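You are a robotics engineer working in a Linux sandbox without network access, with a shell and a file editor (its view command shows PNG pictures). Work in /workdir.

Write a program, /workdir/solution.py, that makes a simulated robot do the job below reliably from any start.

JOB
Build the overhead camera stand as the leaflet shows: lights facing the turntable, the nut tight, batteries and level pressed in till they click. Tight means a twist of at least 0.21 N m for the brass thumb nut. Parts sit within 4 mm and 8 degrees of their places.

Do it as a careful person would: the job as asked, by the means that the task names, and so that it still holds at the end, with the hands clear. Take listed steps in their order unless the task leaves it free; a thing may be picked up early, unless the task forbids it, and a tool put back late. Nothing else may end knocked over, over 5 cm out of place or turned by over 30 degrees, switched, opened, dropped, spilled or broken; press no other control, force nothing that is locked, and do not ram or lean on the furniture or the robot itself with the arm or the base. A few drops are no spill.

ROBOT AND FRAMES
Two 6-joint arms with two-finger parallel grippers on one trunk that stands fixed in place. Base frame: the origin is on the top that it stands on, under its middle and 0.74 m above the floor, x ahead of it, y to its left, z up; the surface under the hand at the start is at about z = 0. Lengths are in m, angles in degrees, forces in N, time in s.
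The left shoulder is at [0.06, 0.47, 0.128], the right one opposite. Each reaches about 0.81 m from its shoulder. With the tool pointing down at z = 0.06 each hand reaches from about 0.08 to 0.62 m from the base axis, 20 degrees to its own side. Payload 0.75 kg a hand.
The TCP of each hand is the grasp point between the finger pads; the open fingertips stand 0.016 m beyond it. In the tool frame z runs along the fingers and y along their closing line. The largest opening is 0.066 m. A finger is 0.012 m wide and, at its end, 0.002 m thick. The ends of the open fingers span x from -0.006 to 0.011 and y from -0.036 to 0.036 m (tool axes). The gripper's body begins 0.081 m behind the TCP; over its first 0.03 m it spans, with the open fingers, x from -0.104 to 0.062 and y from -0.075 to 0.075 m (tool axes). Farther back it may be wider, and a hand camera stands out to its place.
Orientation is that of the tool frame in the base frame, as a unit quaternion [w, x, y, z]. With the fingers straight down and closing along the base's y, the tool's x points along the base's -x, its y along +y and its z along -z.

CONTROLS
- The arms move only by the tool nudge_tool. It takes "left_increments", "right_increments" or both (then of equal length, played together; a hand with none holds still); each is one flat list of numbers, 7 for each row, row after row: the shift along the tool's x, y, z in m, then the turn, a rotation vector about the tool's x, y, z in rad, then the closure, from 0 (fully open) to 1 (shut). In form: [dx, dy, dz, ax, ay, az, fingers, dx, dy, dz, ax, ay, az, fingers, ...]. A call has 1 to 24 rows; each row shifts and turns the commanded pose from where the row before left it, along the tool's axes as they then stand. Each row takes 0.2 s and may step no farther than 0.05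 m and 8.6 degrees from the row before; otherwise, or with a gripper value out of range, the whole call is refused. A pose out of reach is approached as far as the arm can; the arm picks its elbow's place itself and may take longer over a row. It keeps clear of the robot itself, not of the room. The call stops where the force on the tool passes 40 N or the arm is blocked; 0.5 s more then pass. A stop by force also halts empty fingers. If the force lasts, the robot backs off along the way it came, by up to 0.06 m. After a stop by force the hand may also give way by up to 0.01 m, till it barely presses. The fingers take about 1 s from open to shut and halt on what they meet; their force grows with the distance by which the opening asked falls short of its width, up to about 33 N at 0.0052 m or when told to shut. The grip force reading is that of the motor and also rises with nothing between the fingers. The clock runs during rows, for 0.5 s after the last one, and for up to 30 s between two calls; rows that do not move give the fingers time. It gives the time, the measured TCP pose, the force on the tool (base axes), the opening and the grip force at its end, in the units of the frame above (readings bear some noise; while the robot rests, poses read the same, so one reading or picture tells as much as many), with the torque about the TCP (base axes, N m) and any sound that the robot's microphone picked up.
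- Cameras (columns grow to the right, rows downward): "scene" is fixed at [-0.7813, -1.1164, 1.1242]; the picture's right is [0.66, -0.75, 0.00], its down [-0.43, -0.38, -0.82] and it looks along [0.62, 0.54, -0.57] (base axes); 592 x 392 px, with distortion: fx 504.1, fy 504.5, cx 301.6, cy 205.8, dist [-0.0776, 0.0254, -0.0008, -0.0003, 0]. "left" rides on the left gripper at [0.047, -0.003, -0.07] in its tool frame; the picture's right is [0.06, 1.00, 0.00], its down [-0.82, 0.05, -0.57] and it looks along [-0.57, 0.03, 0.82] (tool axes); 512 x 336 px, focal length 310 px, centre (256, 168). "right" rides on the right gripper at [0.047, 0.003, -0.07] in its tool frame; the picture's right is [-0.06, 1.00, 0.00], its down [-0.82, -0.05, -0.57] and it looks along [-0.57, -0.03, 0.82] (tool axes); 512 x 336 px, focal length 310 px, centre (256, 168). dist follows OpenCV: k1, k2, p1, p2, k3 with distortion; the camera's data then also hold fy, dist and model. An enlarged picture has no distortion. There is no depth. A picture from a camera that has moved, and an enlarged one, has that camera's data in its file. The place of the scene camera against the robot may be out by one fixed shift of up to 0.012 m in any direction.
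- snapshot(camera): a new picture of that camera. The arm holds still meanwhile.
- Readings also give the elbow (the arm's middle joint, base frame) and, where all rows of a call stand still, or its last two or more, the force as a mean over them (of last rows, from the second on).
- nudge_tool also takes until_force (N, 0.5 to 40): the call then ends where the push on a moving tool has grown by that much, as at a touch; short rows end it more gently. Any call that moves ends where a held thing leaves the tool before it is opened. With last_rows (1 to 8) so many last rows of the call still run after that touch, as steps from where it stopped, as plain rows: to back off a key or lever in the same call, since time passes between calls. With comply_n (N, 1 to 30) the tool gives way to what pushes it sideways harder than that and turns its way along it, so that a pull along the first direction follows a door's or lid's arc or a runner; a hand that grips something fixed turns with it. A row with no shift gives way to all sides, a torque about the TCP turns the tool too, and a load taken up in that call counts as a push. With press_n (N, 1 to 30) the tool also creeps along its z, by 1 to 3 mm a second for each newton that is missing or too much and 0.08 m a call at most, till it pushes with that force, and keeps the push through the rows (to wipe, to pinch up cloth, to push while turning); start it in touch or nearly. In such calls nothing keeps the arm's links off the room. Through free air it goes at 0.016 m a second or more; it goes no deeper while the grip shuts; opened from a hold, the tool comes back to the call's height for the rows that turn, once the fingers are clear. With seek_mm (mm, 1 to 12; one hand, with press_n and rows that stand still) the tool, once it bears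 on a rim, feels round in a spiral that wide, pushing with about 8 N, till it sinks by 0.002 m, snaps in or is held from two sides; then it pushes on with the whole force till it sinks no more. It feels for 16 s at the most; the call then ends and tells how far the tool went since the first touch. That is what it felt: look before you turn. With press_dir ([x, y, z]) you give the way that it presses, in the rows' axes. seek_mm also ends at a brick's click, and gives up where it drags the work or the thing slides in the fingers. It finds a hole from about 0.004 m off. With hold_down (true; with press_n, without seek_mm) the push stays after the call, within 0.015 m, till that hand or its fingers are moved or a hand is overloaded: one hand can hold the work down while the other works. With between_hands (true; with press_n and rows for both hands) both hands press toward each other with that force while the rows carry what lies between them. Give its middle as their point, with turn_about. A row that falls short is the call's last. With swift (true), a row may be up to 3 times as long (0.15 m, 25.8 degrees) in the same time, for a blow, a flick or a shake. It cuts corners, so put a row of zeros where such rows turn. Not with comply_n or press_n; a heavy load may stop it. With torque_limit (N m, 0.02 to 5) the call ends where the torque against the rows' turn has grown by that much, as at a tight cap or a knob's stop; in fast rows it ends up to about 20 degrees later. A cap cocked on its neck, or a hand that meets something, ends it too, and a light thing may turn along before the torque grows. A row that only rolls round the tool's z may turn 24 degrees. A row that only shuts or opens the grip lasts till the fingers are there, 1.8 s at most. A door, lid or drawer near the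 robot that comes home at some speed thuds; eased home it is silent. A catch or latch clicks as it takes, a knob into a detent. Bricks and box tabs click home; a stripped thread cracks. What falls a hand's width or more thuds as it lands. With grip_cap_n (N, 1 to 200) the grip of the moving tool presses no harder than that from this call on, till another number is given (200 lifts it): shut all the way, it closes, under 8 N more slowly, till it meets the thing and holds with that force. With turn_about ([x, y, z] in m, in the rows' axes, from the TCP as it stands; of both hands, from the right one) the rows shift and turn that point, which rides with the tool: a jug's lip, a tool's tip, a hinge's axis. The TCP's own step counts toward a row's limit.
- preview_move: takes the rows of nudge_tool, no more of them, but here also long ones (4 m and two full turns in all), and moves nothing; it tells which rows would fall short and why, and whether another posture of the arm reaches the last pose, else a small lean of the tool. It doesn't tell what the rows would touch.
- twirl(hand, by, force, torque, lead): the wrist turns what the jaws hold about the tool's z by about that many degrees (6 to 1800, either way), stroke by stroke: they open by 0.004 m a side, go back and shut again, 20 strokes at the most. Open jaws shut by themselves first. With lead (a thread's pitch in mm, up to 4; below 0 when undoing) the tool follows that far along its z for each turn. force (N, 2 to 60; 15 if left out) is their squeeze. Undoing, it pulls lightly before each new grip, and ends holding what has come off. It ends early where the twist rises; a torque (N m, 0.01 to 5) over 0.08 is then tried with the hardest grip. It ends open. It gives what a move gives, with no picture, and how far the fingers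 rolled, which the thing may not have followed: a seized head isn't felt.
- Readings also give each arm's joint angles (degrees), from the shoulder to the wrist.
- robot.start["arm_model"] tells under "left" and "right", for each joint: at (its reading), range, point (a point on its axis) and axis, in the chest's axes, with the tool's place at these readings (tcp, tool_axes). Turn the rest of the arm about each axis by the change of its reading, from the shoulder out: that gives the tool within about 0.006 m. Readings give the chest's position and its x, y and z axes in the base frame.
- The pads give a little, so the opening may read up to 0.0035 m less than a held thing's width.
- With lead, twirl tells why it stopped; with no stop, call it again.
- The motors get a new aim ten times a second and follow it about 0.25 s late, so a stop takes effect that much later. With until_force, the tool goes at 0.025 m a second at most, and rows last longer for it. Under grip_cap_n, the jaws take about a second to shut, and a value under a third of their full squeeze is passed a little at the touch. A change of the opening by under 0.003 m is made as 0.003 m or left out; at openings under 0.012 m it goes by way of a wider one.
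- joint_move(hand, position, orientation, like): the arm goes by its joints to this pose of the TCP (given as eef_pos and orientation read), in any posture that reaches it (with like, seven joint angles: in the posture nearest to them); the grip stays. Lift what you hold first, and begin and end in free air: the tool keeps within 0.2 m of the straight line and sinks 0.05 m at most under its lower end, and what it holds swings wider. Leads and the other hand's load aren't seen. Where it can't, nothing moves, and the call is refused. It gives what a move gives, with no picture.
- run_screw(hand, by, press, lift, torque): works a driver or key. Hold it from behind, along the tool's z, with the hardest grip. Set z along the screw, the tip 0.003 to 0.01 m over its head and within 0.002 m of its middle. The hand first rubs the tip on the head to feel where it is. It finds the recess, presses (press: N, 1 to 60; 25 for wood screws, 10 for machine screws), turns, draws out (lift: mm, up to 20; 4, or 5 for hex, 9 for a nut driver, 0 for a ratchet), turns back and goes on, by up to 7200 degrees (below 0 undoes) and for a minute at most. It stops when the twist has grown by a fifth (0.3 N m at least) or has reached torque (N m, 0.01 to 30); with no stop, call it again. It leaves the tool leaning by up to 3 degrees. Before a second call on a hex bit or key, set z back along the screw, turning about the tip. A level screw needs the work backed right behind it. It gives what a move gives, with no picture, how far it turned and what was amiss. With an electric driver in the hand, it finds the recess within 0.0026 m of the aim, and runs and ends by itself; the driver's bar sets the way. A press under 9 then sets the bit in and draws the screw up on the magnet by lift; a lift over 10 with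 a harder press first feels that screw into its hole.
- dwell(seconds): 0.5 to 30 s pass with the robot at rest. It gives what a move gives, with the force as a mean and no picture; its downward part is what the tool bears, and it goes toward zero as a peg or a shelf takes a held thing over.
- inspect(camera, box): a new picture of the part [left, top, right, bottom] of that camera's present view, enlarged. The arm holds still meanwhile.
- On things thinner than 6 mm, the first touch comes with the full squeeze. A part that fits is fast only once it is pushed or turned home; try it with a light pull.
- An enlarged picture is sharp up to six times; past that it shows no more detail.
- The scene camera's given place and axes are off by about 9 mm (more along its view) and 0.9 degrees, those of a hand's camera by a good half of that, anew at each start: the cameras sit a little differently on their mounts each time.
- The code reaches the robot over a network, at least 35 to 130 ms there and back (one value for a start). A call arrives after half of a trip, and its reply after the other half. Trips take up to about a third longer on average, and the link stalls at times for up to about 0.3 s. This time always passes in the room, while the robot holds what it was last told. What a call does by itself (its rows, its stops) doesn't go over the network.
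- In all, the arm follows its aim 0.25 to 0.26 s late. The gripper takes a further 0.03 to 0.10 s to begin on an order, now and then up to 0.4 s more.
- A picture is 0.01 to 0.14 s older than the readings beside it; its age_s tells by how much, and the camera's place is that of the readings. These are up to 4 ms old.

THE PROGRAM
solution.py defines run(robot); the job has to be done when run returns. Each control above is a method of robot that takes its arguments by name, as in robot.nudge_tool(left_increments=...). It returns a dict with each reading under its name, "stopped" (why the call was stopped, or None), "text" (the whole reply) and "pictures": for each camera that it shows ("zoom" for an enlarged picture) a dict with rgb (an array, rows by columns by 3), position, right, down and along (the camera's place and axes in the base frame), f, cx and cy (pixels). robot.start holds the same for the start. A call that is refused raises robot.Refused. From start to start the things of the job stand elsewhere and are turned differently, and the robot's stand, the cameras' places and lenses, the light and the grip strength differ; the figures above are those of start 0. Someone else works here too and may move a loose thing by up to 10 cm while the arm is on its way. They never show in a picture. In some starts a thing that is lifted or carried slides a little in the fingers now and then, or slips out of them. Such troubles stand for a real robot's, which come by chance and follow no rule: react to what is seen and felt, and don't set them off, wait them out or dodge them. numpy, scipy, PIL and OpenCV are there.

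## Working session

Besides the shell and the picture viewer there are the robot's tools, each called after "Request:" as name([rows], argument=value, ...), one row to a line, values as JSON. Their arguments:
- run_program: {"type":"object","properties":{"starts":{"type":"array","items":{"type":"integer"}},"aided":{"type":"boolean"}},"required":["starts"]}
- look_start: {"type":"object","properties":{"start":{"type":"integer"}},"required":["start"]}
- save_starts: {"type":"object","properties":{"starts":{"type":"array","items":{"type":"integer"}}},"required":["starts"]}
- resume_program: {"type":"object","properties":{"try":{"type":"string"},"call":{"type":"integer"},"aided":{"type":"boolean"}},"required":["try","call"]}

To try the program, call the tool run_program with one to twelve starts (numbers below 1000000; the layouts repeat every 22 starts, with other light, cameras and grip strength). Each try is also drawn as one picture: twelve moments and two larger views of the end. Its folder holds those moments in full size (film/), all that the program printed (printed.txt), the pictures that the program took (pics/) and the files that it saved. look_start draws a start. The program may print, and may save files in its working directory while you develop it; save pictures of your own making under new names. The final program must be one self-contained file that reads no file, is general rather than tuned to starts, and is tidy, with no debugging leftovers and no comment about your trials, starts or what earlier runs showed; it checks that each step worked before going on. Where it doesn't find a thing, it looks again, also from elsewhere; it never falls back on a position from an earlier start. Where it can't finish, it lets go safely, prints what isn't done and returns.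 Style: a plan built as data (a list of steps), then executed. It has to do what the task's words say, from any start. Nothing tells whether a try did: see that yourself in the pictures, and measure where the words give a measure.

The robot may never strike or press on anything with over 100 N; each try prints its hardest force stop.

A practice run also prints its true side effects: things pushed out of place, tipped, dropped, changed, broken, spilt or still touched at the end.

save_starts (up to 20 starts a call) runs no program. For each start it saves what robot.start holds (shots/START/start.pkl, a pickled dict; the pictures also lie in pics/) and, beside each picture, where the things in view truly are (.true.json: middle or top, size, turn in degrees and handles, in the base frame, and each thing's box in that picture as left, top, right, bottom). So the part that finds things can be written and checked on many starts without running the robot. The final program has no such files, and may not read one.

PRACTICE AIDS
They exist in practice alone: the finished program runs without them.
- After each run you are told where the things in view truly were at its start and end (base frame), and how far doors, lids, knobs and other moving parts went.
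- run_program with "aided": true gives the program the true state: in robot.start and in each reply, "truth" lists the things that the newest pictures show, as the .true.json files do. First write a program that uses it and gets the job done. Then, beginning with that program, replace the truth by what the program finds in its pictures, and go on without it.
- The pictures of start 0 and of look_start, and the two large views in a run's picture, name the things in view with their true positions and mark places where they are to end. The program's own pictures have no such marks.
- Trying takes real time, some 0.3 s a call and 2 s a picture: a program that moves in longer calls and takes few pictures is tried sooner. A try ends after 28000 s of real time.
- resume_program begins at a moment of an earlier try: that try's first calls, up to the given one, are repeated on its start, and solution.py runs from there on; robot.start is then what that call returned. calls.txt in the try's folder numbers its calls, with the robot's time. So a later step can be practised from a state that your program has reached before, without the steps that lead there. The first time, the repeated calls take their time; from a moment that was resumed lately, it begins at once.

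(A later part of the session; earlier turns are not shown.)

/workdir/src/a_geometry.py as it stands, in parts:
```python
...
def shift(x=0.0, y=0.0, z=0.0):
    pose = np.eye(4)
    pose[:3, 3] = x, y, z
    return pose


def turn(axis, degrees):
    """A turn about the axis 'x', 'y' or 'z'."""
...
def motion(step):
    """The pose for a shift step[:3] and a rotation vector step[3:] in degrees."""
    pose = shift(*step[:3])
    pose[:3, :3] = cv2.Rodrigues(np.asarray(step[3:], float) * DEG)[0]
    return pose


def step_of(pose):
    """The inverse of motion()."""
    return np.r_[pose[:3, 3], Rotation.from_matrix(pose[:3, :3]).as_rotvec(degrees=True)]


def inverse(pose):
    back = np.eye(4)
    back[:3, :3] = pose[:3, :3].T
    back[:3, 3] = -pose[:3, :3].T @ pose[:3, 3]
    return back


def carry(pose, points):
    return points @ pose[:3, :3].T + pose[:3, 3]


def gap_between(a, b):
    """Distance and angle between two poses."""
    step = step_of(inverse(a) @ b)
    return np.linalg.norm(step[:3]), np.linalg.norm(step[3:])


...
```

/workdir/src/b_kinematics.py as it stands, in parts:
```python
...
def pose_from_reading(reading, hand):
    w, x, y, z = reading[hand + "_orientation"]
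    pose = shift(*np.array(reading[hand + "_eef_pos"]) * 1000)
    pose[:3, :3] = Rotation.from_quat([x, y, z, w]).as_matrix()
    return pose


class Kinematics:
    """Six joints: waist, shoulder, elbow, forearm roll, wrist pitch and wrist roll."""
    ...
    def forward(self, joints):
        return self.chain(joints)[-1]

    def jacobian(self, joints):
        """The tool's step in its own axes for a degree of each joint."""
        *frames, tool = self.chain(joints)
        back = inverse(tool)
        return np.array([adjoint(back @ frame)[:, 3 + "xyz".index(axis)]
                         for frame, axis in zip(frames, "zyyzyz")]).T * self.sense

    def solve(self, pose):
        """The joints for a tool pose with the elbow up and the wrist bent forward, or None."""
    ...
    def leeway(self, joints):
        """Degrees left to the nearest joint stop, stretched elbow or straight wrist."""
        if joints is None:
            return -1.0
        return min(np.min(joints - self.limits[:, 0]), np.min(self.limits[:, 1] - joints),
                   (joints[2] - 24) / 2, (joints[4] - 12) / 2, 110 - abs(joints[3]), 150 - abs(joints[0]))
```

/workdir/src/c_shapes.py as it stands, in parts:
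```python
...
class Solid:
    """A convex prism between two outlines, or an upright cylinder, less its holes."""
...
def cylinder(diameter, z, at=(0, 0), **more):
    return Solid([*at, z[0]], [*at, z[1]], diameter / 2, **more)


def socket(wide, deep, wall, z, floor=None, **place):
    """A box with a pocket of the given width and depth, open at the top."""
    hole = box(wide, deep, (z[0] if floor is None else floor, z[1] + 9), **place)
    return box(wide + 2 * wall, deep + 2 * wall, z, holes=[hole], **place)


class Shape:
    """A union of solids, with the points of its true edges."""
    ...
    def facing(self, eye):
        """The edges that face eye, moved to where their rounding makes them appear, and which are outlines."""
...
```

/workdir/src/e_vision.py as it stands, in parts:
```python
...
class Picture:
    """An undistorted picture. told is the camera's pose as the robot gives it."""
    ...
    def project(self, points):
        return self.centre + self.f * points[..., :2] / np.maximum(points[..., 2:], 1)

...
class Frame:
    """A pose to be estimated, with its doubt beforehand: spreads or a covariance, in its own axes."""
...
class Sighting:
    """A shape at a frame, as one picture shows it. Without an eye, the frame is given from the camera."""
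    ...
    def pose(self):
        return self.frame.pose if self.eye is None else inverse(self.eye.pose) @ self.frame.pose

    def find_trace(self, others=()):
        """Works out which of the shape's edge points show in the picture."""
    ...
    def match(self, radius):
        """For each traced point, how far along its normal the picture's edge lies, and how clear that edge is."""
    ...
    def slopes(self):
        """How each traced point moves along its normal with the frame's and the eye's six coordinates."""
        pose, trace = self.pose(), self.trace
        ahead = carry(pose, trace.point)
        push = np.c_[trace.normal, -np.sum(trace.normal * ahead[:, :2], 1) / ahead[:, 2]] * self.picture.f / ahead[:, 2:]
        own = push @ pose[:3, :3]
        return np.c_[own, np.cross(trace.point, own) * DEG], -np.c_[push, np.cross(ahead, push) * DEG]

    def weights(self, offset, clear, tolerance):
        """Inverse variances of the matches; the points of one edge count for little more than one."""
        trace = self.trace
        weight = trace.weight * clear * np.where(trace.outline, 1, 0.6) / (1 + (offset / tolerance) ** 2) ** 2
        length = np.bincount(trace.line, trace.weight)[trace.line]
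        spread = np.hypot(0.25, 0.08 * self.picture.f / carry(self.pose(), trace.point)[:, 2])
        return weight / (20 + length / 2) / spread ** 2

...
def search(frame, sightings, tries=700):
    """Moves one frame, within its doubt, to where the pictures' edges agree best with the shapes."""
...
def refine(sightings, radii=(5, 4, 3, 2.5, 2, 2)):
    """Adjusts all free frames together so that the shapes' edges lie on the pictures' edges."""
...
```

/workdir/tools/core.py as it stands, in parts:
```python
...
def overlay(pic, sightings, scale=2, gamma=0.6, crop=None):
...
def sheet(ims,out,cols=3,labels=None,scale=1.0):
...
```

```bash
cd /workdir && cat > tools/ba.py <<'EOF'
import sys; sys.path.insert(0,'/workdir/tools')
from core import *
def finger_masks(pic):
    # crude: two big wedges in the camera frame (dev only)
    out=[]
    for poly in ([[150,92],[156,135],[60,340],[-10,340],[-10,135]],[[336,105],[328,145],[410,340],[520,340],[520,165]],[[145,108],[156,150],[60,340],[-10,340],[-10,160]],[[370,92],[358,130],[470,340],[520,340],[520,110]]):
        r=np.c_[(np.array(poly)-[256,168])/310.3,np.ones(len(poly))]
        h=cv2.convexHull(r[:,:2].astype(np.float32))[:,0]; r=np.c_[h,np.ones(len(h))]
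        out.append(Solid(r*20,r*21))
    return Shape(*out,spacing=10)
MASK=finger_masks(None)
def views(run,tags=None,idx=None):
    d=pickle.load(open(f'/workdir/runs/{run}/shots.pkl','rb'))
    return [(i,s,Picture(s['pic'])) for i,s in enumerate(d['shots']) if (tags is None or s['tag'] in tags) and (idx is None or i in idx)]
def bundle(build,params,free,groups,rounds=(6,5,4,3,3,2,2,2),sig=3.0,verbose=True):
    """groups: list of lists of Sightings (each group shares an eye); fitted sightings with .model=True use build(params)"""
    params=dict(params); p0=dict(params)
    for radius in rounds:
        sh=build(**params); alt=[build(**{**params,k:params[k]+1e-3}) for k in free]
        frames=list(dict.fromkeys(f for g in groups for s in g if s.fitted for f in (s.eye,s.frame) if f is not None and f.free))
        n=len(free); N=np.zeros((n+6*len(frames),)*2); b=np.zeros(len(N))
        at={f:slice(n+6*i,n+6*i+6) for i,f in enumerate(frames)}
        for i,k in enumerate(free): N[i,i]=1/sig**2; b[i]=(p0[k]-params[k])/sig**2
        for f,a in at.items(): N[a,a]=np.linalg.inv(f.doubt); b[a]=N[a,a]@step_of(inverse(f.pose)@f.expected)
        sup=[]
        for g in groups:
            for s in g:
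                if getattr(s,'model',False): s.shape=sh
            for s in g:
                if not s.fitted: continue
                t=s.find_trace(g)
                if len(t.point)<5: continue
                off,clear=s.match(radius); w=s.weights(off,clear,0.6*radius)
                sup.append(np.average(clear/(1+(off/1.2)**4),weights=t.weight))
                J=np.zeros((len(off),len(N))); sl=s.slopes()
                for f,blk in zip((s.frame,s.eye),sl):
                    if f in at: J[:,at[f]]=blk
                if getattr(s,'model',False):
                    eye=inverse(s.pose())[:3,3]; base=sh.facing(eye)[1]
                    for i,a in enumerate(alt):
                        q=a.facing(eye)[1]
                        if q.shape==base.shape: J[:,i]=np.sum(sl[0][:,:3]*(q-base)[t.index],1)/1e-3
                N+=J.T@(J*w[:,None]); b+=J.T@(w*off)
        C=np.linalg.inv(N); x=C@b
        for i,k in enumerate(free): params[k]+=x[i]
        for f,a in at.items(): f.pose=f.pose@motion(x[a]); f.cov=C[a,a]
    sh=build(**params)
    for g in groups:
        for s in g:
            if getattr(s,'model',False): s.shape=sh
    if verbose:
        print(' '.join(f'{k}={params[k]:.2f}±{np.sqrt(C[i,i]):.2f}' for i,k in enumerate(free))); print('support',np.array(sup))
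    return params
def setup(shape,vs,pose,doubt=(12,12,8,2,2,1.5),others=(),zoomonly=False):
    groups=[]; body=Frame(pose)
    for i,s,p in vs:
        if s['box'] is None or not groups:
            eye=Frame(p.told,doubt); groups.append([])
        else:
            eye=groups[-1][0].eye
        m=Sighting(p,shape,body,eye); m.model=True
        groups[-1]+=[m,Sighting(p,MASK,Frame(np.eye(4)),None,False)]+[Sighting(p,sh,Frame(T),eye,False) for sh,T in others]
    for g in groups:
        search(g[0].eye,[s for s in g if s.picture is g[0].picture]); refine([s for s in g if s.picture is g[0].picture]); 
        if len(g)>2+len(others):
            e=g[0].eye; keep=(e.expected,e.doubt); e.expected=e.pose.copy(); e.doubt=np.diag([1.5,1.5,3,.5,.5,1])**2; search(e,g); e.expected,e.doubt=keep; refine(g)
    return groups
def show(groups,out,zoom=True,cols=3,scale=1,n=9):
    ims=[overlay(s.picture,g,scale) for g in groups for s in g if getattr(s,'model',False) and (zoom is None or (s.picture.f>320)==zoom)]
    sheet(ims[:n],out,cols)
EOF
cat > /tmp/t2.py <<'EOF'
import sys; sys.path.insert(0,'/workdir/tools')
from ba import *
def base(z0=3,z1=11,py=-22.5,pd=8,ph=20,sx=125,sy=-22.5,sw=14,st=3,sh=35,cy=80,cw=22,ct=3,ch=61,lx=66,ly=47,la=35,lw=62,ld=6,lt=2,lh=23):
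    return Shape(box(300,205,(z0,z1)),cylinder(pd,(z1,ph),at=(0,py)),
      *[socket(sw,sw,st,(z1,sh),at=(k*sx,sy)) for k in(-1,1)],socket(cw,cw,ct,(z1,ch),at=(0,cy)),
      *[socket(lw,ld,lt,(z1,lh),at=(k*lx,ly),yaw=-k*la) for k in(-1,1)],spacing=1.5)
import inspect,time
P={k:v.default for k,v in inspect.signature(base).parameters.items()}
t=time.time()
g=setup(base(),views('005_start4',['base']),shift(318,180)@turn('z',-90))
g2=setup(base(),views('006_start11',['cal'],idx=[34,35,37,38,39,40,41]),shift(267,30)@turn('z',-90))
print(time.time()-t)
P=bundle(base,P,[k for k in P if k not in('z1',)],g+g2)
for x in g+g2: print(step_of(inverse(x[0].eye.expected)@x[0].eye.pose))
show(g+g2,'m1.png',None,n=12)
EOF
python3 /tmp/t2.py
```

```text
3.009387254714966
z0=6.46±1.13 py=-26.44±0.13 pd=8.50±0.17 ph=16.51±0.31 sx=125.14±0.11 sy=-26.63±0.12 sw=14.66±0.16 st=1.64±0.10 sh=36.11±0.24 cy=77.85±0.10 cw=21.32±0.13 ct=2.59±0.07 ch=60.67±0.17 lx=67.20±0.09 ly=46.51±0.09 la=35.03±0.10 lw=67.75±0.20 ld=6.87±0.11 lt=0.18±0.07 lh=22.71±0.17
support [0.8  0.77 0.76 0.68 0.88 0.83 0.88 0.87 0.84 0.87 0.9  0.79 0.88]
[  7.92   4.33 -11.45   0.12   0.46   3.05]
[ 1.06  0.85 -2.35 -2.76 -0.7   2.3 ]
[ 10.47   2.45 -11.52   1.65  -2.16   1.78]
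[ 2.94 -6.7  -0.85 -1.72  0.73  2.89]
[ 5.69 -4.4  -2.28 -1.24  0.6   3.  ]
[ 4.29 -5.03 -1.58 -1.53  0.71  2.97]
[ 6.95  2.74  3.15 -2.46 -2.02  1.27]
[ 6.72  1.6   0.95 -2.35 -2.27  0.86]
[ 5.65 -2.73 -2.72 -3.01  0.27  1.5 ]
[ 0.9   6.86  4.7  -1.17 -2.88  0.72]
```

View /workdir/pics/m1.png

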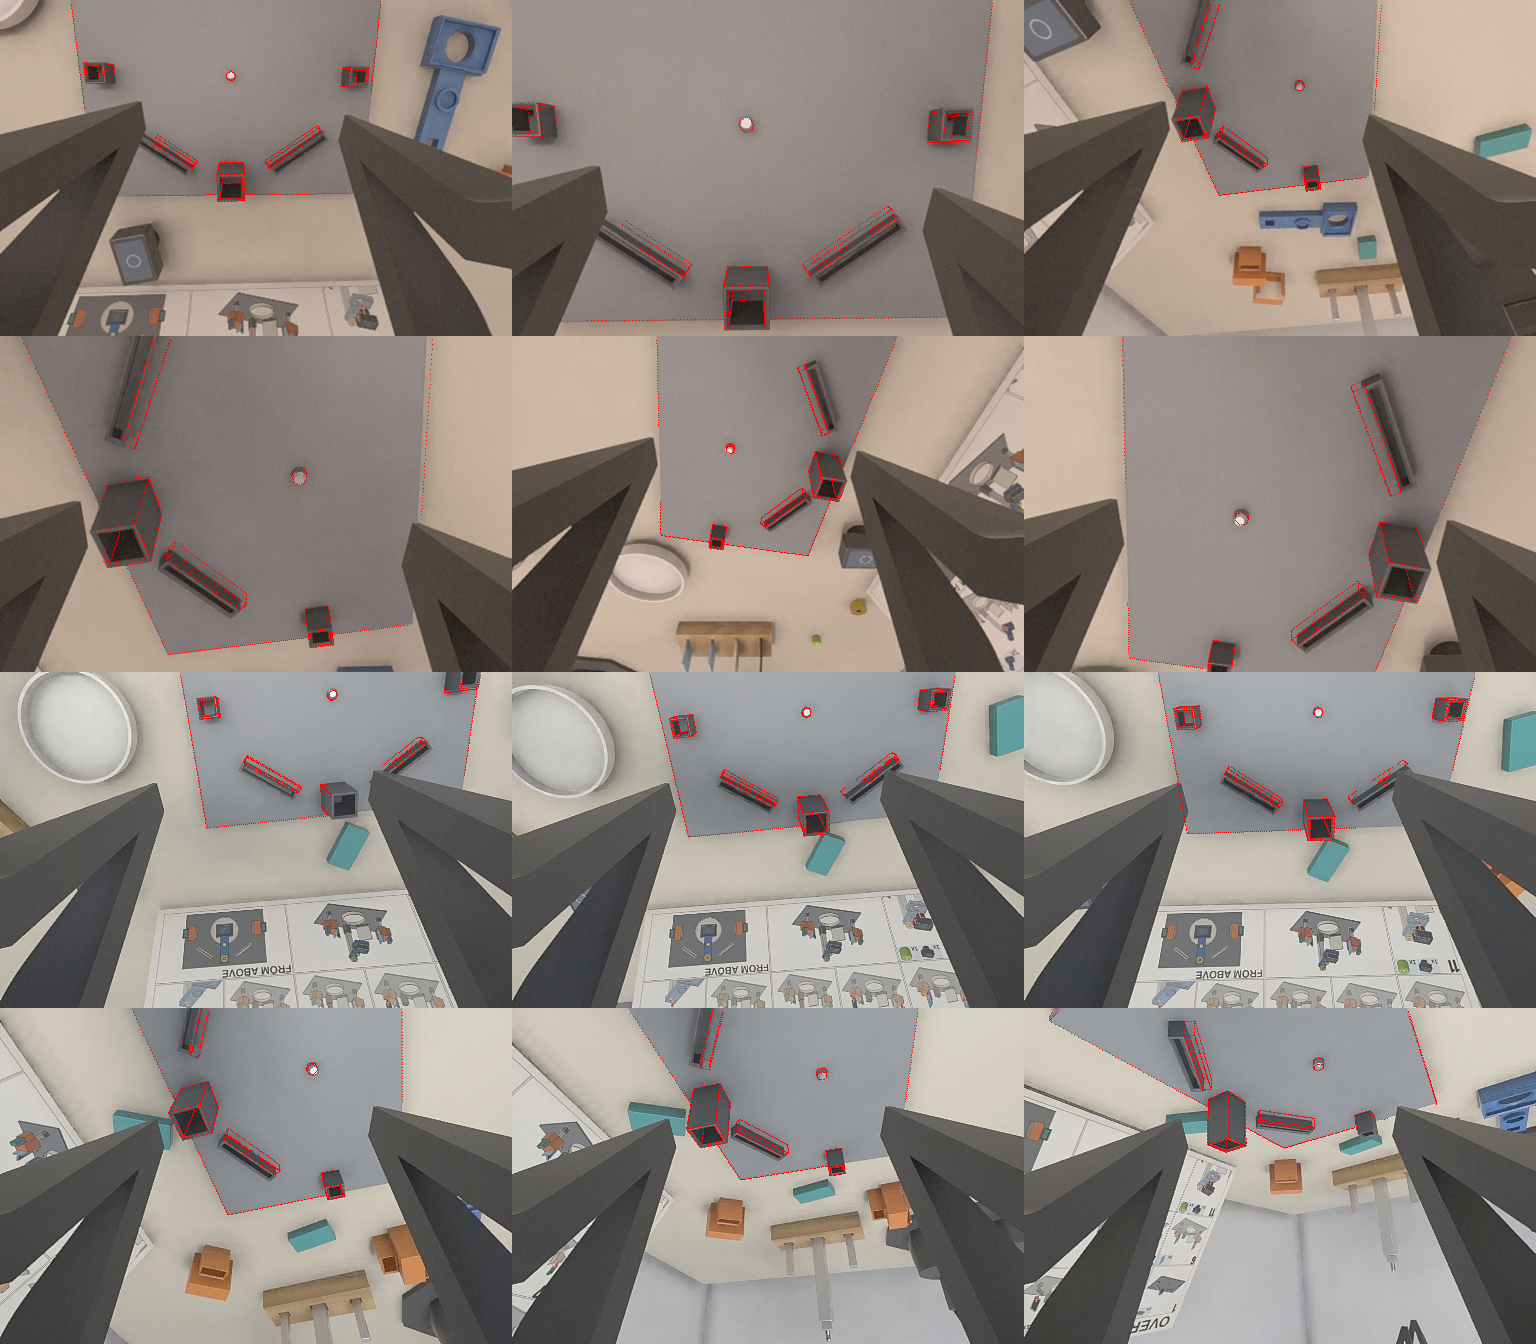

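```bash
cd /workdir && cat > /tmp/t2.py <<'EOF'
import sys; sys.path.insert(0,'/workdir/tools')
from ba import *
def base(z0=3,z1=11,py=-27.5,pd=8,ph=18,sx=125,sy=-27.5,sw=13,st=2.5,sh=36,cy=77.5,cw=21,ct=3,ch=61,lx=70,ly=51,la=35,lw=62,ld=5.5,lt=2.5,lh=23):
    return Shape(box(300,205,(z0,z1)),cylinder(pd,(z1,ph),at=(0,py)),
      *[socket(sw,sw,st,(z1,sh),at=(k*sx,sy)) for k in(-1,1)],socket(cw,cw,ct,(z1,ch),at=(0,cy)),
      *[socket(lw,ld,lt,(z1,lh),at=(k*lx,ly),yaw=-k*la) for k in(-1,1)],spacing=1.5)
import inspect,time
P={k:v.default for k,v in inspect.signature(base).parameters.items()}
for it in range(2):
    g=setup(base(**P),views('005_start4',['base']),shift(318,180)@turn('z',-90))
    g2=setup(base(**P),views('006_start11',['cal'],idx=[34,35,37,38,39,40,41]),shift(267,30)@turn('z',-90))
    P=bundle(base,P,[k for k in P if k not in('ch',)],g+g2,rounds=(3,3,2,2,2,2))
for x in g+g2: print(step_of(inverse(x[0].eye.expected)@x[0].eye.pose))
show(g,'m1.png',True,n=12,scale=2,cols=2)
EOF
python3 /tmp/t2.py
```

```text
z0=5.19±2.21 z1=11.68±0.16 py=-27.45±0.14 pd=8.31±0.19 ph=16.70±0.29 sx=125.43±0.10 sy=-27.39±0.11 sw=12.95±0.13 st=2.75±0.08 sh=35.91±0.25 cy=77.93±0.09 cw=21.03±0.11 ct=2.80±0.06 lx=71.04±0.08 ly=51.78±0.09 la=34.94±0.11 lw=63.14±0.19 ld=4.71±0.12 lt=2.13±0.08 lh=22.76±0.18
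support [0.9  0.74 0.9  0.85 0.89 0.86 0.92 0.92 0.9  0.92 0.91 0.83 0.93]
z0=7.52±0.88 z1=11.77±0.16 py=-27.33±0.14 pd=8.31±0.19 ph=16.62±0.29 sx=125.38±0.10 sy=-27.46±0.11 sw=12.97±0.13 st=2.75±0.08 sh=36.01±0.25 cy=77.91±0.09 cw=20.95±0.11 ct=2.85±0.06 lx=71.42±0.08 ly=51.68±0.08 la=34.93±0.10 lw=65.04±0.20 ld=5.15±0.13 lt=1.43±0.08 lh=24.09±0.18
support [0.93 0.87 0.92 0.92 0.91 0.92 0.94 0.94 0.92 0.93 0.94 0.92 0.94]
[  9.31   7.67 -10.43   0.69   0.16   3.27]
[ 3.09  5.08 -7.17 -2.18 -0.89  2.51]
[ 11.05   1.98 -13.03   1.52  -2.27   1.93]
[ 4.66 -9.04 -3.65 -2.17  0.32  3.31]
[ 6.46 -4.63 -3.58 -1.31  0.47  3.04]
[ 5.78 -6.49 -3.66 -1.81  0.45  3.06]
[ 6.78  2.84  2.18 -2.5  -1.96  1.16]
[ 5.52  1.06 -0.16 -2.53 -2.01  0.72]
[ 6.89 -0.99 -2.87 -2.84  0.07  1.57]
[ 1.16  7.05  3.48 -1.21 -2.82  0.56]
```

View /workdir/pics/m1.png

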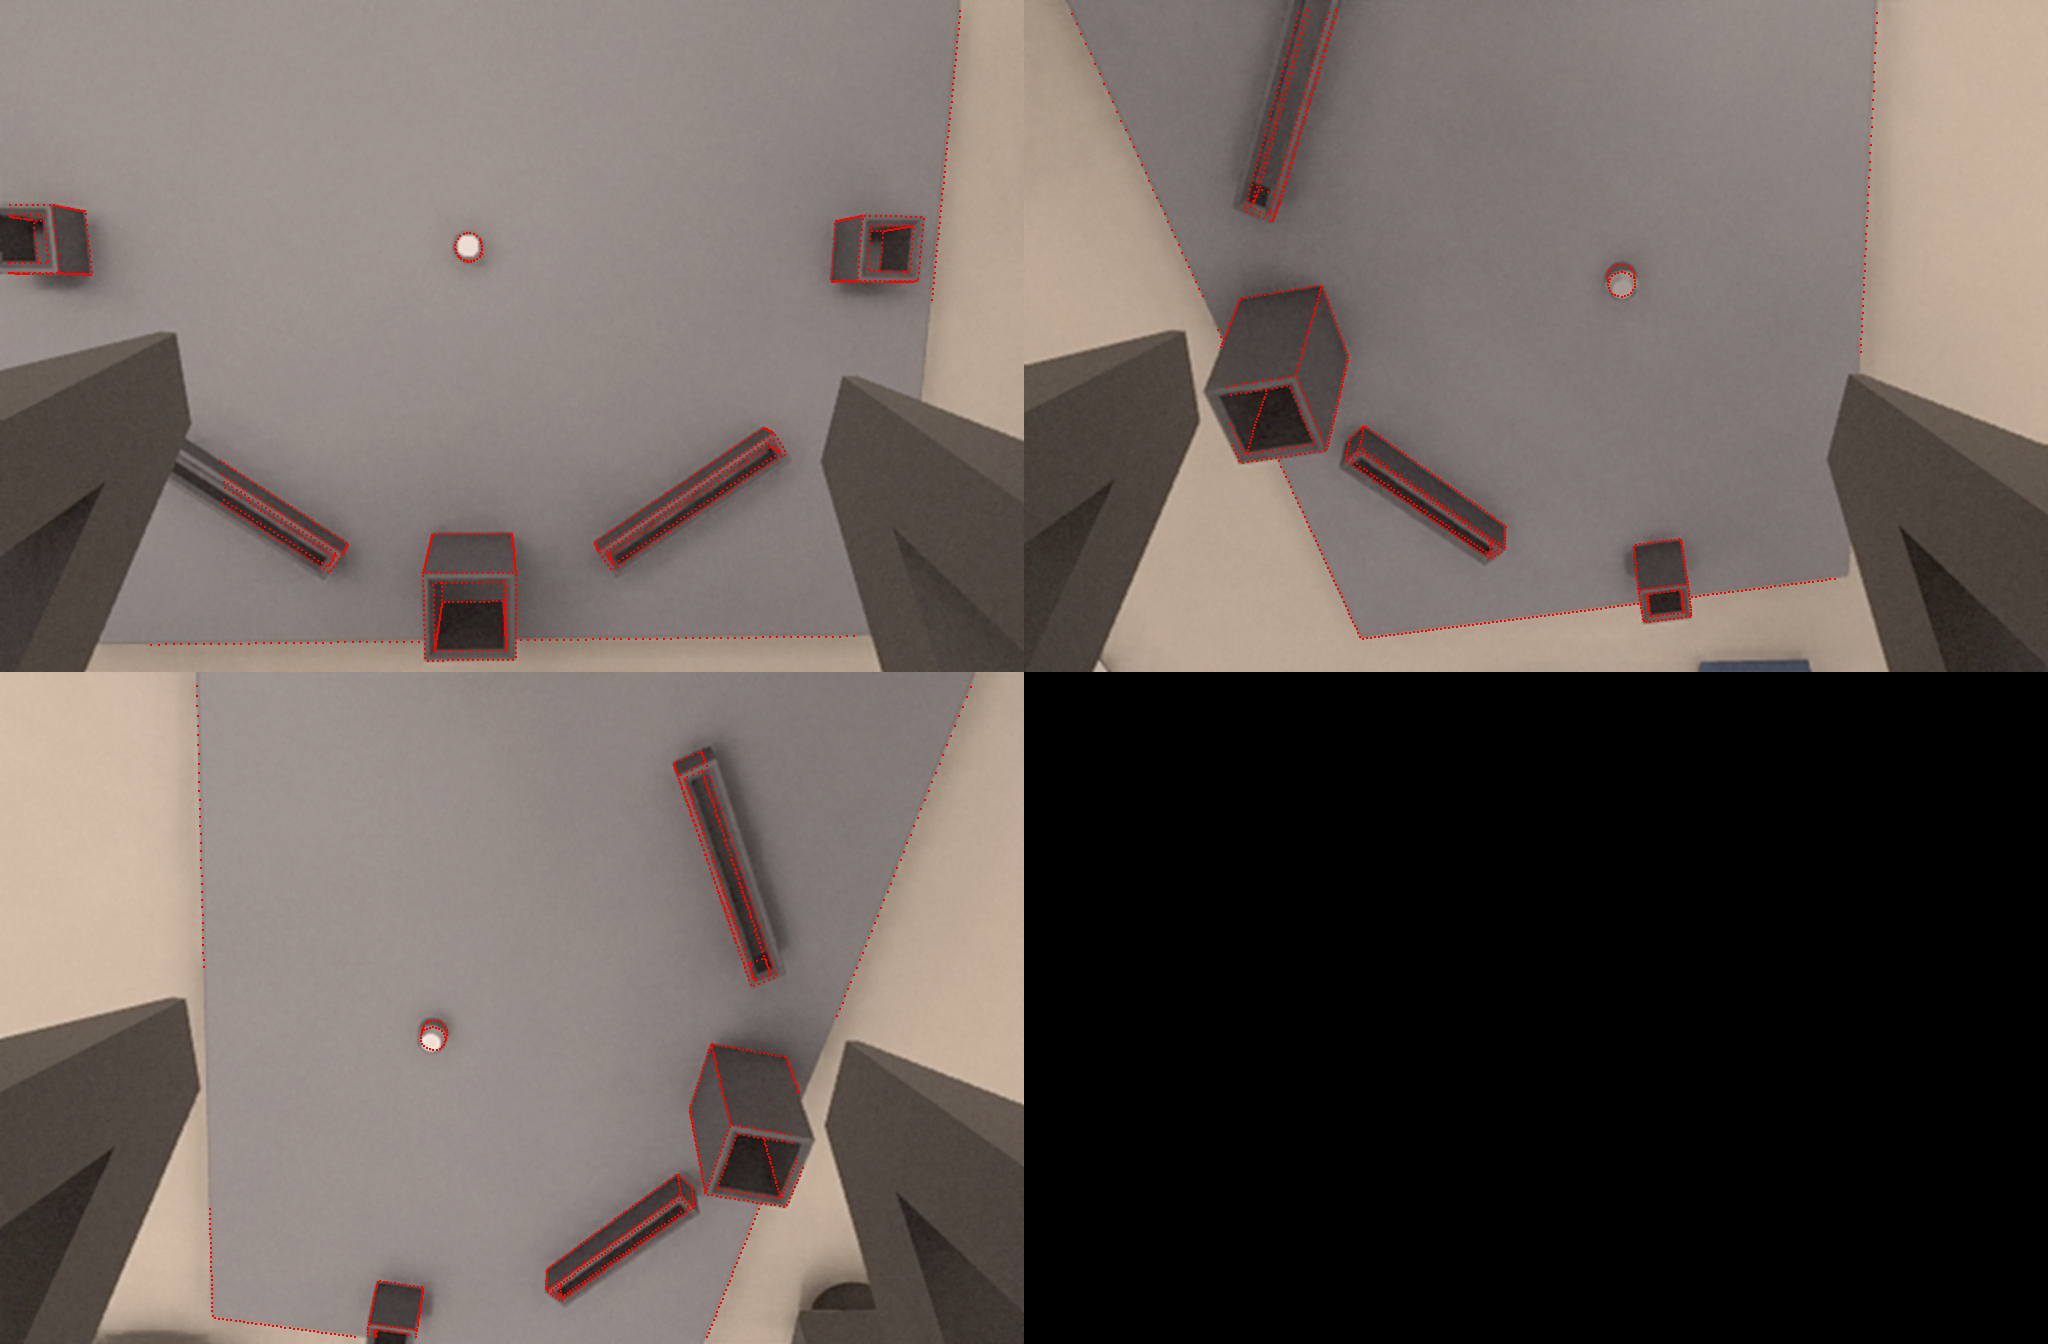

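```bash
cd /workdir && cat > tools/dev1.py <<'EOF'
import sys; sys.path.insert(0,'/workdir/tools')
from core import *
CAM={'left':motion([48.3,-3,-69,-28.05,-26.5,83.7]),'right':motion([47.2,2.9,-69.6,-26.87,-28.53,90.27])}
class Dev:
    def __init__(s,robot):
        s.robot=robot; s.last=robot.start; s.cmd={h:pose_from_reading(robot.start,h) for h in('left','right')}; s.grip={'left':0,'right':0}
        s.K={h:Kinematics(robot.start,h) for h in s.cmd}
        s.shots=[]; s.calls=[]; s.logf=open('log.txt','w')
    def log(s,*a): print(*a,file=s.logf,flush=True)
    def send(s,h,poses,grip=None,tag='',**k):
        if grip is not None: s.grip[h]=grip
        for i in range(0,len(poses),24):
            rows=[]
            for T in poses[i:i+24]:
                st=step_of(inverse(s.cmd[h])@T); rows+=[*(st[:3]/1000),*(st[3:]*DEG),s.grip[h]]; s.cmd[h]=T
            r=s.last=s.robot.nudge_tool(**{h+'_increments':[float(x) for x in rows]},**k)
            s.calls.append(dict(tag=tag,hand=h,cmd=s.cmd[h].copy(),reading={k:v for k,v in r.items() if k!='pictures'}))
            if r['stopped'] or gap_between(s.cmd[h],pose_from_reading(r,h))[0]>15:
                s.log('stopped',r['text']); s.cmd[h]=pose_from_reading(r,h); return r
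        return r
    def jmove(s,h,T,rest=2,**k):
        K=s.K[h]; q0=K.solve(s.cmd[h]); q1=K.solve(T)
        if K.leeway(q1)<2: s.log('unreachable',h,T[:3,3],q1); return None
        n=1
        while True:
            P=[s.cmd[h]]+[K.forward(q0+(q1-q0)*i/n) for i in range(1,n+1)]
            g=np.array([gap_between(a,b) for a,b in zip(P,P[1:])]).max(0)
            if g[0]<40 and g[1]<8.3: break
            n+=1
        return s.send(h,P[1:]+[P[-1]]*rest,**k)
    def shot(s,cam,box=None,tag=''):
        if box is None: r=s.robot.snapshot(camera=cam); pic=r['pictures'][cam]
        else: r=s.robot.inspect(camera=cam,box=[int(x) for x in box]); pic=r['pictures']['zoom']
        s.shots.append(dict(tag=tag,cam=cam,box=box,pic=dict(pic),cmd=s.cmd.get(cam),reading={k:v for k,v in s.last.items() if k!='pictures'},truth=r.get('truth')))
        return Picture(pic)
    def save(s): pickle.dump(dict(shots=s.shots,calls=s.calls,start=dict(s.robot.start)),open('shots.pkl','wb'))
def viewpose(P,yaw,pitch,dist,roll=0):
    return shift(*P)@turn('z',yaw)@DOWN@turn('y',pitch)@turn('x',roll)@shift(*-(np.array([47,0,-70])+dist*np.array([-0.33,0,0.944])))
def base0(z0=7,z1=11,py=-27.5,pd=8,ph=17,sx=125,sy=-27.5,sw=13,st=2.75,sh=36,cy=77.5,cw=21,ct=2.85,ch=61,lx=72,ly=52.5,la=35,lw=62,ld=5,lt=2.5,lh=23):
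    return Shape(box(300,205,(z0,z1)),cylinder(pd,(z1,ph),at=(0,py)),
      *[socket(sw,sw,st,(z1,sh),at=(k*sx,sy)) for k in(-1,1)],socket(cw,cw,ct,(z1,ch),at=(0,cy)),
      *[socket(lw,ld,lt,(z1,lh),at=(k*lx,ly),yaw=-k*la) for k in(-1,1)],spacing=1.5)
EOF
cat > solution.py <<'EOF'
import sys; sys.path.insert(0,'/workdir/tools')
from dev1 import *
from ba import MASK
def run(robot):
    d=Dev(robot); B=shift(267,30)@turn('z',-90); S=base0(); rng=np.random.default_rng(1)
    home={'left':shift(300,450,280)@DOWN,'right':shift(300,-450,280)@DOWN}
    for h in home: d.jmove(h,home[h])
    def zooms(h,tag,pts):
        p=d.shot(h,tag=tag); eye=Frame(p.told,(12,12,8,2,2,1.5)); g=[Sighting(p,S,Frame(B),eye),Sighting(p,MASK,Frame(np.eye(4)),None,False)]
        search(eye,g); refine(g)
        for P,half in pts:
            Y=carry(g[0].pose(),np.array(P,float)); u,v=p.project(Y); w=max(28,310*half/Y[2])
            u=np.clip(u,1.52*w,512-1.52*w); v=np.clip(v,w,336-w)
            d.shot(h,[u-1.52*w,v-w,u+1.52*w,v+w],tag)
    for h,sg in (('right',1),('left',-1)):
        for g in (0,0.3,0.6,0.8,1):
            d.send(h,[d.cmd[h]]*2,g); d.shot(h,tag='fingers')
        d.send(h,[d.cmd[h]]*2,0)
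        n=0
        while n<22:
            T=viewpose([280+rng.uniform(-20,40),30-sg*rng.uniform(-20,60),10],sg*rng.uniform(-40,170),rng.uniform(-45,25),rng.uniform(230,330),rng.uniform(-30,30))
            if d.K[h].leeway(d.K[h].solve(T))<5 or T[2,3]<130 or T[0,3]>380 or (T[:3,3]-150*T[:3,2])[0]>400 or (T[:3,3]-150*T[:3,2])[0]<150: continue
            d.jmove(h,T); d.shot(h,tag='cal'); n+=1
        for yaw,pitch in ((0,12),(60,0),(130,5)):
            if d.jmove(h,viewpose([285,30-sg*75,20],sg*yaw,pitch,200)) is None: continue
            zooms(h,'close',[((sg*125,-27.5,28),20),((sg*72,52.5,20),30),((0,77.5,50),28),((0,-27.5,15),14)])
        d.jmove(h,viewpose([285,30-sg*65,20],sg*60,0,215))
        q0=d.K[h].solve(d.cmd[h])
        wave=np.r_[np.arange(0,1.01,.1),np.arange(.9,-1.01,-.1),np.arange(-.9,.01,.1)]
        for i,w in enumerate(wave):
            d.send(h,[d.K[h].forward(q0+w*np.array([1,1,-1,-1,1,1]))],tag='ramp')
            if i%2==0 and h=='right': d.shot(h,tag='ramp')
        d.jmove(h,home[h])
    d.save()
EOF
```

```text
(no output)
```

Request:
run_program(starts=[11])

```text
start 11: the program ran to its end; ended at 256 s after 255 calls; force stops 0; side effects: none; picture: runs/007_start11/film.png
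truly, at the start (base frame, m): stand base middle [0.267, 0.03, 0.031], turned -90.0 degrees; turntable middle [0.245, -0.23, 0.014], turned -97.0 degrees; camera column middle [0.291, 0.384, 0.1], turned -84.0 degrees; camera arm middle [0.089, 0.269, 0.009], turned 2.0 degrees; small camera middle [0.418, -0.253, 0.025], turned -176.0 degrees; light post middle [0.236, 0.379, 0.046], turned -84.0 degrees; panel light middle [0.171, 0.293, 0.025], turned -85.0 degrees; daylight diffuser middle [0.272, -0.424, 0.038], turned -59.0 degrees; light post middle [0.346, 0.39, 0.046], turned -84.0 degrees; panel light middle [0.422, 0.268, 0.025], turned 146.0 degrees; daylight diffuser middle [0.31, -0.402, 0.038], turned -59.0 degrees; white bounce card middle [0.348, -0.38, 0.049], turned -59.0 degrees; black bounce card middle [0.386, -0.357, 0.049], turned -59.0 degrees; brass thumb nut middle [0.037, -0.306, 0.008], turned -180.0 degrees; bubble level middle [0.092, -0.23, 0.008], turned -6.0 degrees; light battery middle [0.277, 0.248, 0.007], turned -76.0 degrees
truly, at the end (base frame, m): stand base middle [0.267, 0.03, 0.031], turned -90.0 degrees; turntable middle [0.245, -0.23, 0.014], turned -97.0 degrees; camera column middle [0.291, 0.384, 0.1], turned -84.0 degrees; camera arm middle [0.089, 0.269, 0.009], turned 2.0 degrees; small camera middle [0.418, -0.253, 0.025], turned -176.0 degrees; light post middle [0.236, 0.379, 0.046], turned -84.0 degrees; panel light middle [0.171, 0.293, 0.025], turned -85.0 degrees; daylight diffuser middle [0.272, -0.424, 0.038], turned -59.0 degrees; panel light middle [0.422, 0.268, 0.025], turned 146.0 degrees; daylight diffuser middle [0.31, -0.402, 0.038], turned -59.0 degrees; white bounce card middle [0.348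, -0.38, 0.049], turned -59.0 degrees; black bounce card middle [0.386, -0.357, 0.049], turned -59.0 degrees; brass thumb nut middle [0.037, -0.306, 0.008], turned -180.0 degrees; bubble level middle [0.092, -0.23, 0.008], turned -6.0 degrees; light battery middle [0.277, 0.248, 0.007], turned -76.0 degrees; light battery middle [0.414, 0.048, 0.007], turned 63.0 degrees
```

```bash
cd /workdir && d=$(ls -d runs/* | tail -1) && echo $d && cat $d/log.txt | cut -c1-200 | head -30; cat > /tmp/t3.py <<'EOF'
import sys; sys.path.insert(0,'/workdir/tools')
from dev1 import *
d=pickle.load(open(sys.argv[1]+'/shots.pkl','rb'))
for h in ('right',):
    K=Kinematics(d['start'],h); q0=None
    for c in d['calls']:
        if c['tag']=='ramp' and c['hand']==h:
            qc=K.solve(c['cmd']); T=pose_from_reading(c['reading'],h); q=K.solve(T)
            if q0 is None: q0=qc
            W=np.r_[T[:3,:3].T@c['reading'][h+'_wrist_force']/1000,T[:3,:3].T@c['reading'][h+'_torque']*DEG]
            print(f"{qc[0]-q0[0]:.1f}",qc-q,K.jacobian(q).T@W/DEG)
sheet([(255*(s['pic']['rgb']/255.)**.6).astype(np.uint8) for s in d['shots'] if s['tag']=='close' and s['box'] is not None][:12],'m1.png',4,scale=0.9)
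EOF
python3 /tmp/t3.py $d
```

```text
runs/007_start11
0.0 [ 0.1  -0.98  0.69 -0.18 -0.42  0.38] [-0.43 -0.05 -1.45 -0.28 -1.17 -0.08]
0.1 [ 0.2  -0.87  0.61 -0.28 -0.34  0.48] [-0.23 -0.12 -1.39 -0.18 -1.1  -0.08]
0.2 [ 0.28 -0.72  0.44 -0.22 -0.19  0.39] [-0.07  0.07 -0.93 -0.06 -0.84 -0.1 ]
0.3 [ 0.27 -0.57  0.28 -0.16 -0.05  0.35] [-0.33 -0.16 -1.71 -0.12 -1.31 -0.05]
0.4 [ 0.36 -0.46  0.17 -0.26  0.06  0.6 ] [-0.28  0.16 -1.64 -0.15 -1.41 -0.06]
0.5 [ 0.29 -0.32 -0.06 -0.13 -0.45  0.41] [-0.03  0.9   1.28  0.03  0.52 -0.05]
0.6 [ 0.4  -0.17  0.01 -0.27 -0.41  0.47] [ 0.34  1.1   1.64  0.13  0.74 -0.07]
0.7 [ 0.36 -0.15  0.05 -0.02 -0.46  0.46] [-0.57  0.46  0.71 -0.24  0.36 -0.08]
0.8 [ 0.29 -0.06  0.05 -0.15 -0.29  0.48] [-0.27  0.71  1.61 -0.14  0.95 -0.06]
0.9 [ 0.38  0.01  0.04 -0.25 -0.25  0.57] [ 0.17  1.04  1.72  0.08  0.87 -0.04]
1.0 [ 0.24  0.17 -0.11 -0.1  -0.2   0.32] [-0.48  0.69  1.69 -0.18  0.99 -0.05]
0.9 [ 0.09  0.04  0.19  0.06 -0.38  0.26] [-0.2   0.49  1.64 -0.04  1.02 -0.06]
0.8 [-0.01 -0.06  0.31  0.16 -0.5   0.16] [ 0.01  0.1   0.2   0.01  0.09 -0.09]
0.7 [-0.09 -0.21  0.47  0.16 -0.55 -0.01] [-0.1  -0.08 -0.38 -0.11 -0.22 -0.02]
0.6 [-0.19 -0.29  0.54  0.26 -0.64 -0.11] [ 0.29  0.39  0.39  0.08  0.1  -0.02]
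0.5 [-0.28 -0.32  0.04  0.4   0.05 -0.11] [ 0.22 -0.54 -2.02  0.03 -1.35 -0.02]
0.4 [-0.38 -0.42  0.14  0.5  -0.05 -0.21] [ 0.18 -0.64 -1.71  0.08 -1.03  0.04]
0.3 [-0.38 -0.54  0.15  0.02 -0.07 -0.15] [ 0.09 -0.2  -1.97  0.01 -1.45  0.06]
0.2 [-0.34 -0.64  0.23  0.13 -0.16 -0.12] [ 0.24  0.37 -0.86  0.09 -0.92  0.06]
0.1 [-0.43 -0.75  0.36  0.23 -0.28 -0.21] [ 0.1   0.33 -0.96  0.06 -0.98  0.06]
0.0 [-0.4  -0.81  0.47  0.33 -0.42 -0.18] [ 0.25  0.05 -0.87  0.09 -0.79  0.07]
-0.1 [-0.27 -0.8   0.45 -0.02 -0.36 -0.41] [ 0.01 -0.13 -2.07 -0.01 -1.56  0.  ]
-0.2 [-0.36 -0.88  0.54  0.08 -0.47 -0.51] [ 0.21 -0.27 -1.94  0.09 -1.44  0.09]
-0.3 [-0.46 -0.96  0.63  0.18 -0.57 -0.6 ] [-0.25  0.06 -1.57 -0.08 -1.32  0.06]
-0.4 [-0.47 -0.72  0.28  0.18 -0.08 -0.54] [ 0.38 -0.54 -2.29  0.24 -1.54  0.09]
-0.5 [-0.44 -0.79  0.31  0.28 -0.15 -0.52] [ 0.27  0.09 -1.77  0.16 -1.5   0.08]
-0.6 [-0.13 -0.88  0.42 -0.13 -0.23 -0.2 ] [-0.15  0.08 -1.26 -0.1  -1.05  0.06]
-0.7 [-0.15 -0.92  0.55 -0.03 -0.41 -0.22] [ 0.04 -0.1  -1.81  0.02 -1.46  0.07]
-0.8 [-0.22 -0.99  0.62  0.07 -0.51 -0.3 ] [ 0.21 -0.35 -1.84  0.08 -1.3   0.07]
-0.9 [-0.22 -1.12  0.74  0.17 -0.61 -0.29] [ 0.02 -0.11 -1.79  0.02 -1.38  0.1 ]
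-1.0 [-0.27 -0.78  0.29  0.32 -0.09 -0.19] [ 0.42 -0.18 -1.87  0.21 -1.37  0.02]
-0.9 [-0.18 -0.62  0.09  0.28  0.14 -0.11] [ 0.06  0.02 -1.68  0.07 -1.33  0.04]
-0.8 [-0.06 -0.54  0.05  0.12  0.11  0.02] [ 0.34  0.26 -0.79  0.12 -0.78 -0.03]
-0.7 [ 0.04 -0.43 -0.04  0.02  0.2   0.12] [ 0.26 -0.09 -1.65  0.08 -1.22 -0.03]
-0.6 [ 0.13 -0.29 -0.19 -0.17 -0.05  0.07] [ 0.6   0.68  0.31  0.26 -0.15  0.03]
-0.5 [ 0.26 -0.21 -0.24 -0.01 -0.01  0.32] [-0.24  1.09  0.97 -0.1   0.19 -0.04]
-0.4 [ 0.36 -0.13 -0.29 -0.11  0.07  0.42] [-0.16  0.47  0.49 -0.06  0.2  -0.05]
-0.3 [ 0.46  0.01 -0.41 -0.25  0.31  0.52] [-0.18  0.2   0.04 -0.06 -0.01 -0.06]
-0.2 [ 0.38  0.2  -0.59 -0.06  0.21  0.41] [-0.02  0.68  1.14  0.02  0.51 -0.07]
-0.1 [ 0.47  0.29 -0.65 -0.16  0.29  0.5 ] [-0.3   0.44  1.02 -0.11  0.57 -0.02]
0.0 [ 0.32  0.29 -0.29 -0.06 -0.1   0.33] [-0.03  1.12  2.08 -0.05  1.07 -0.05]
```

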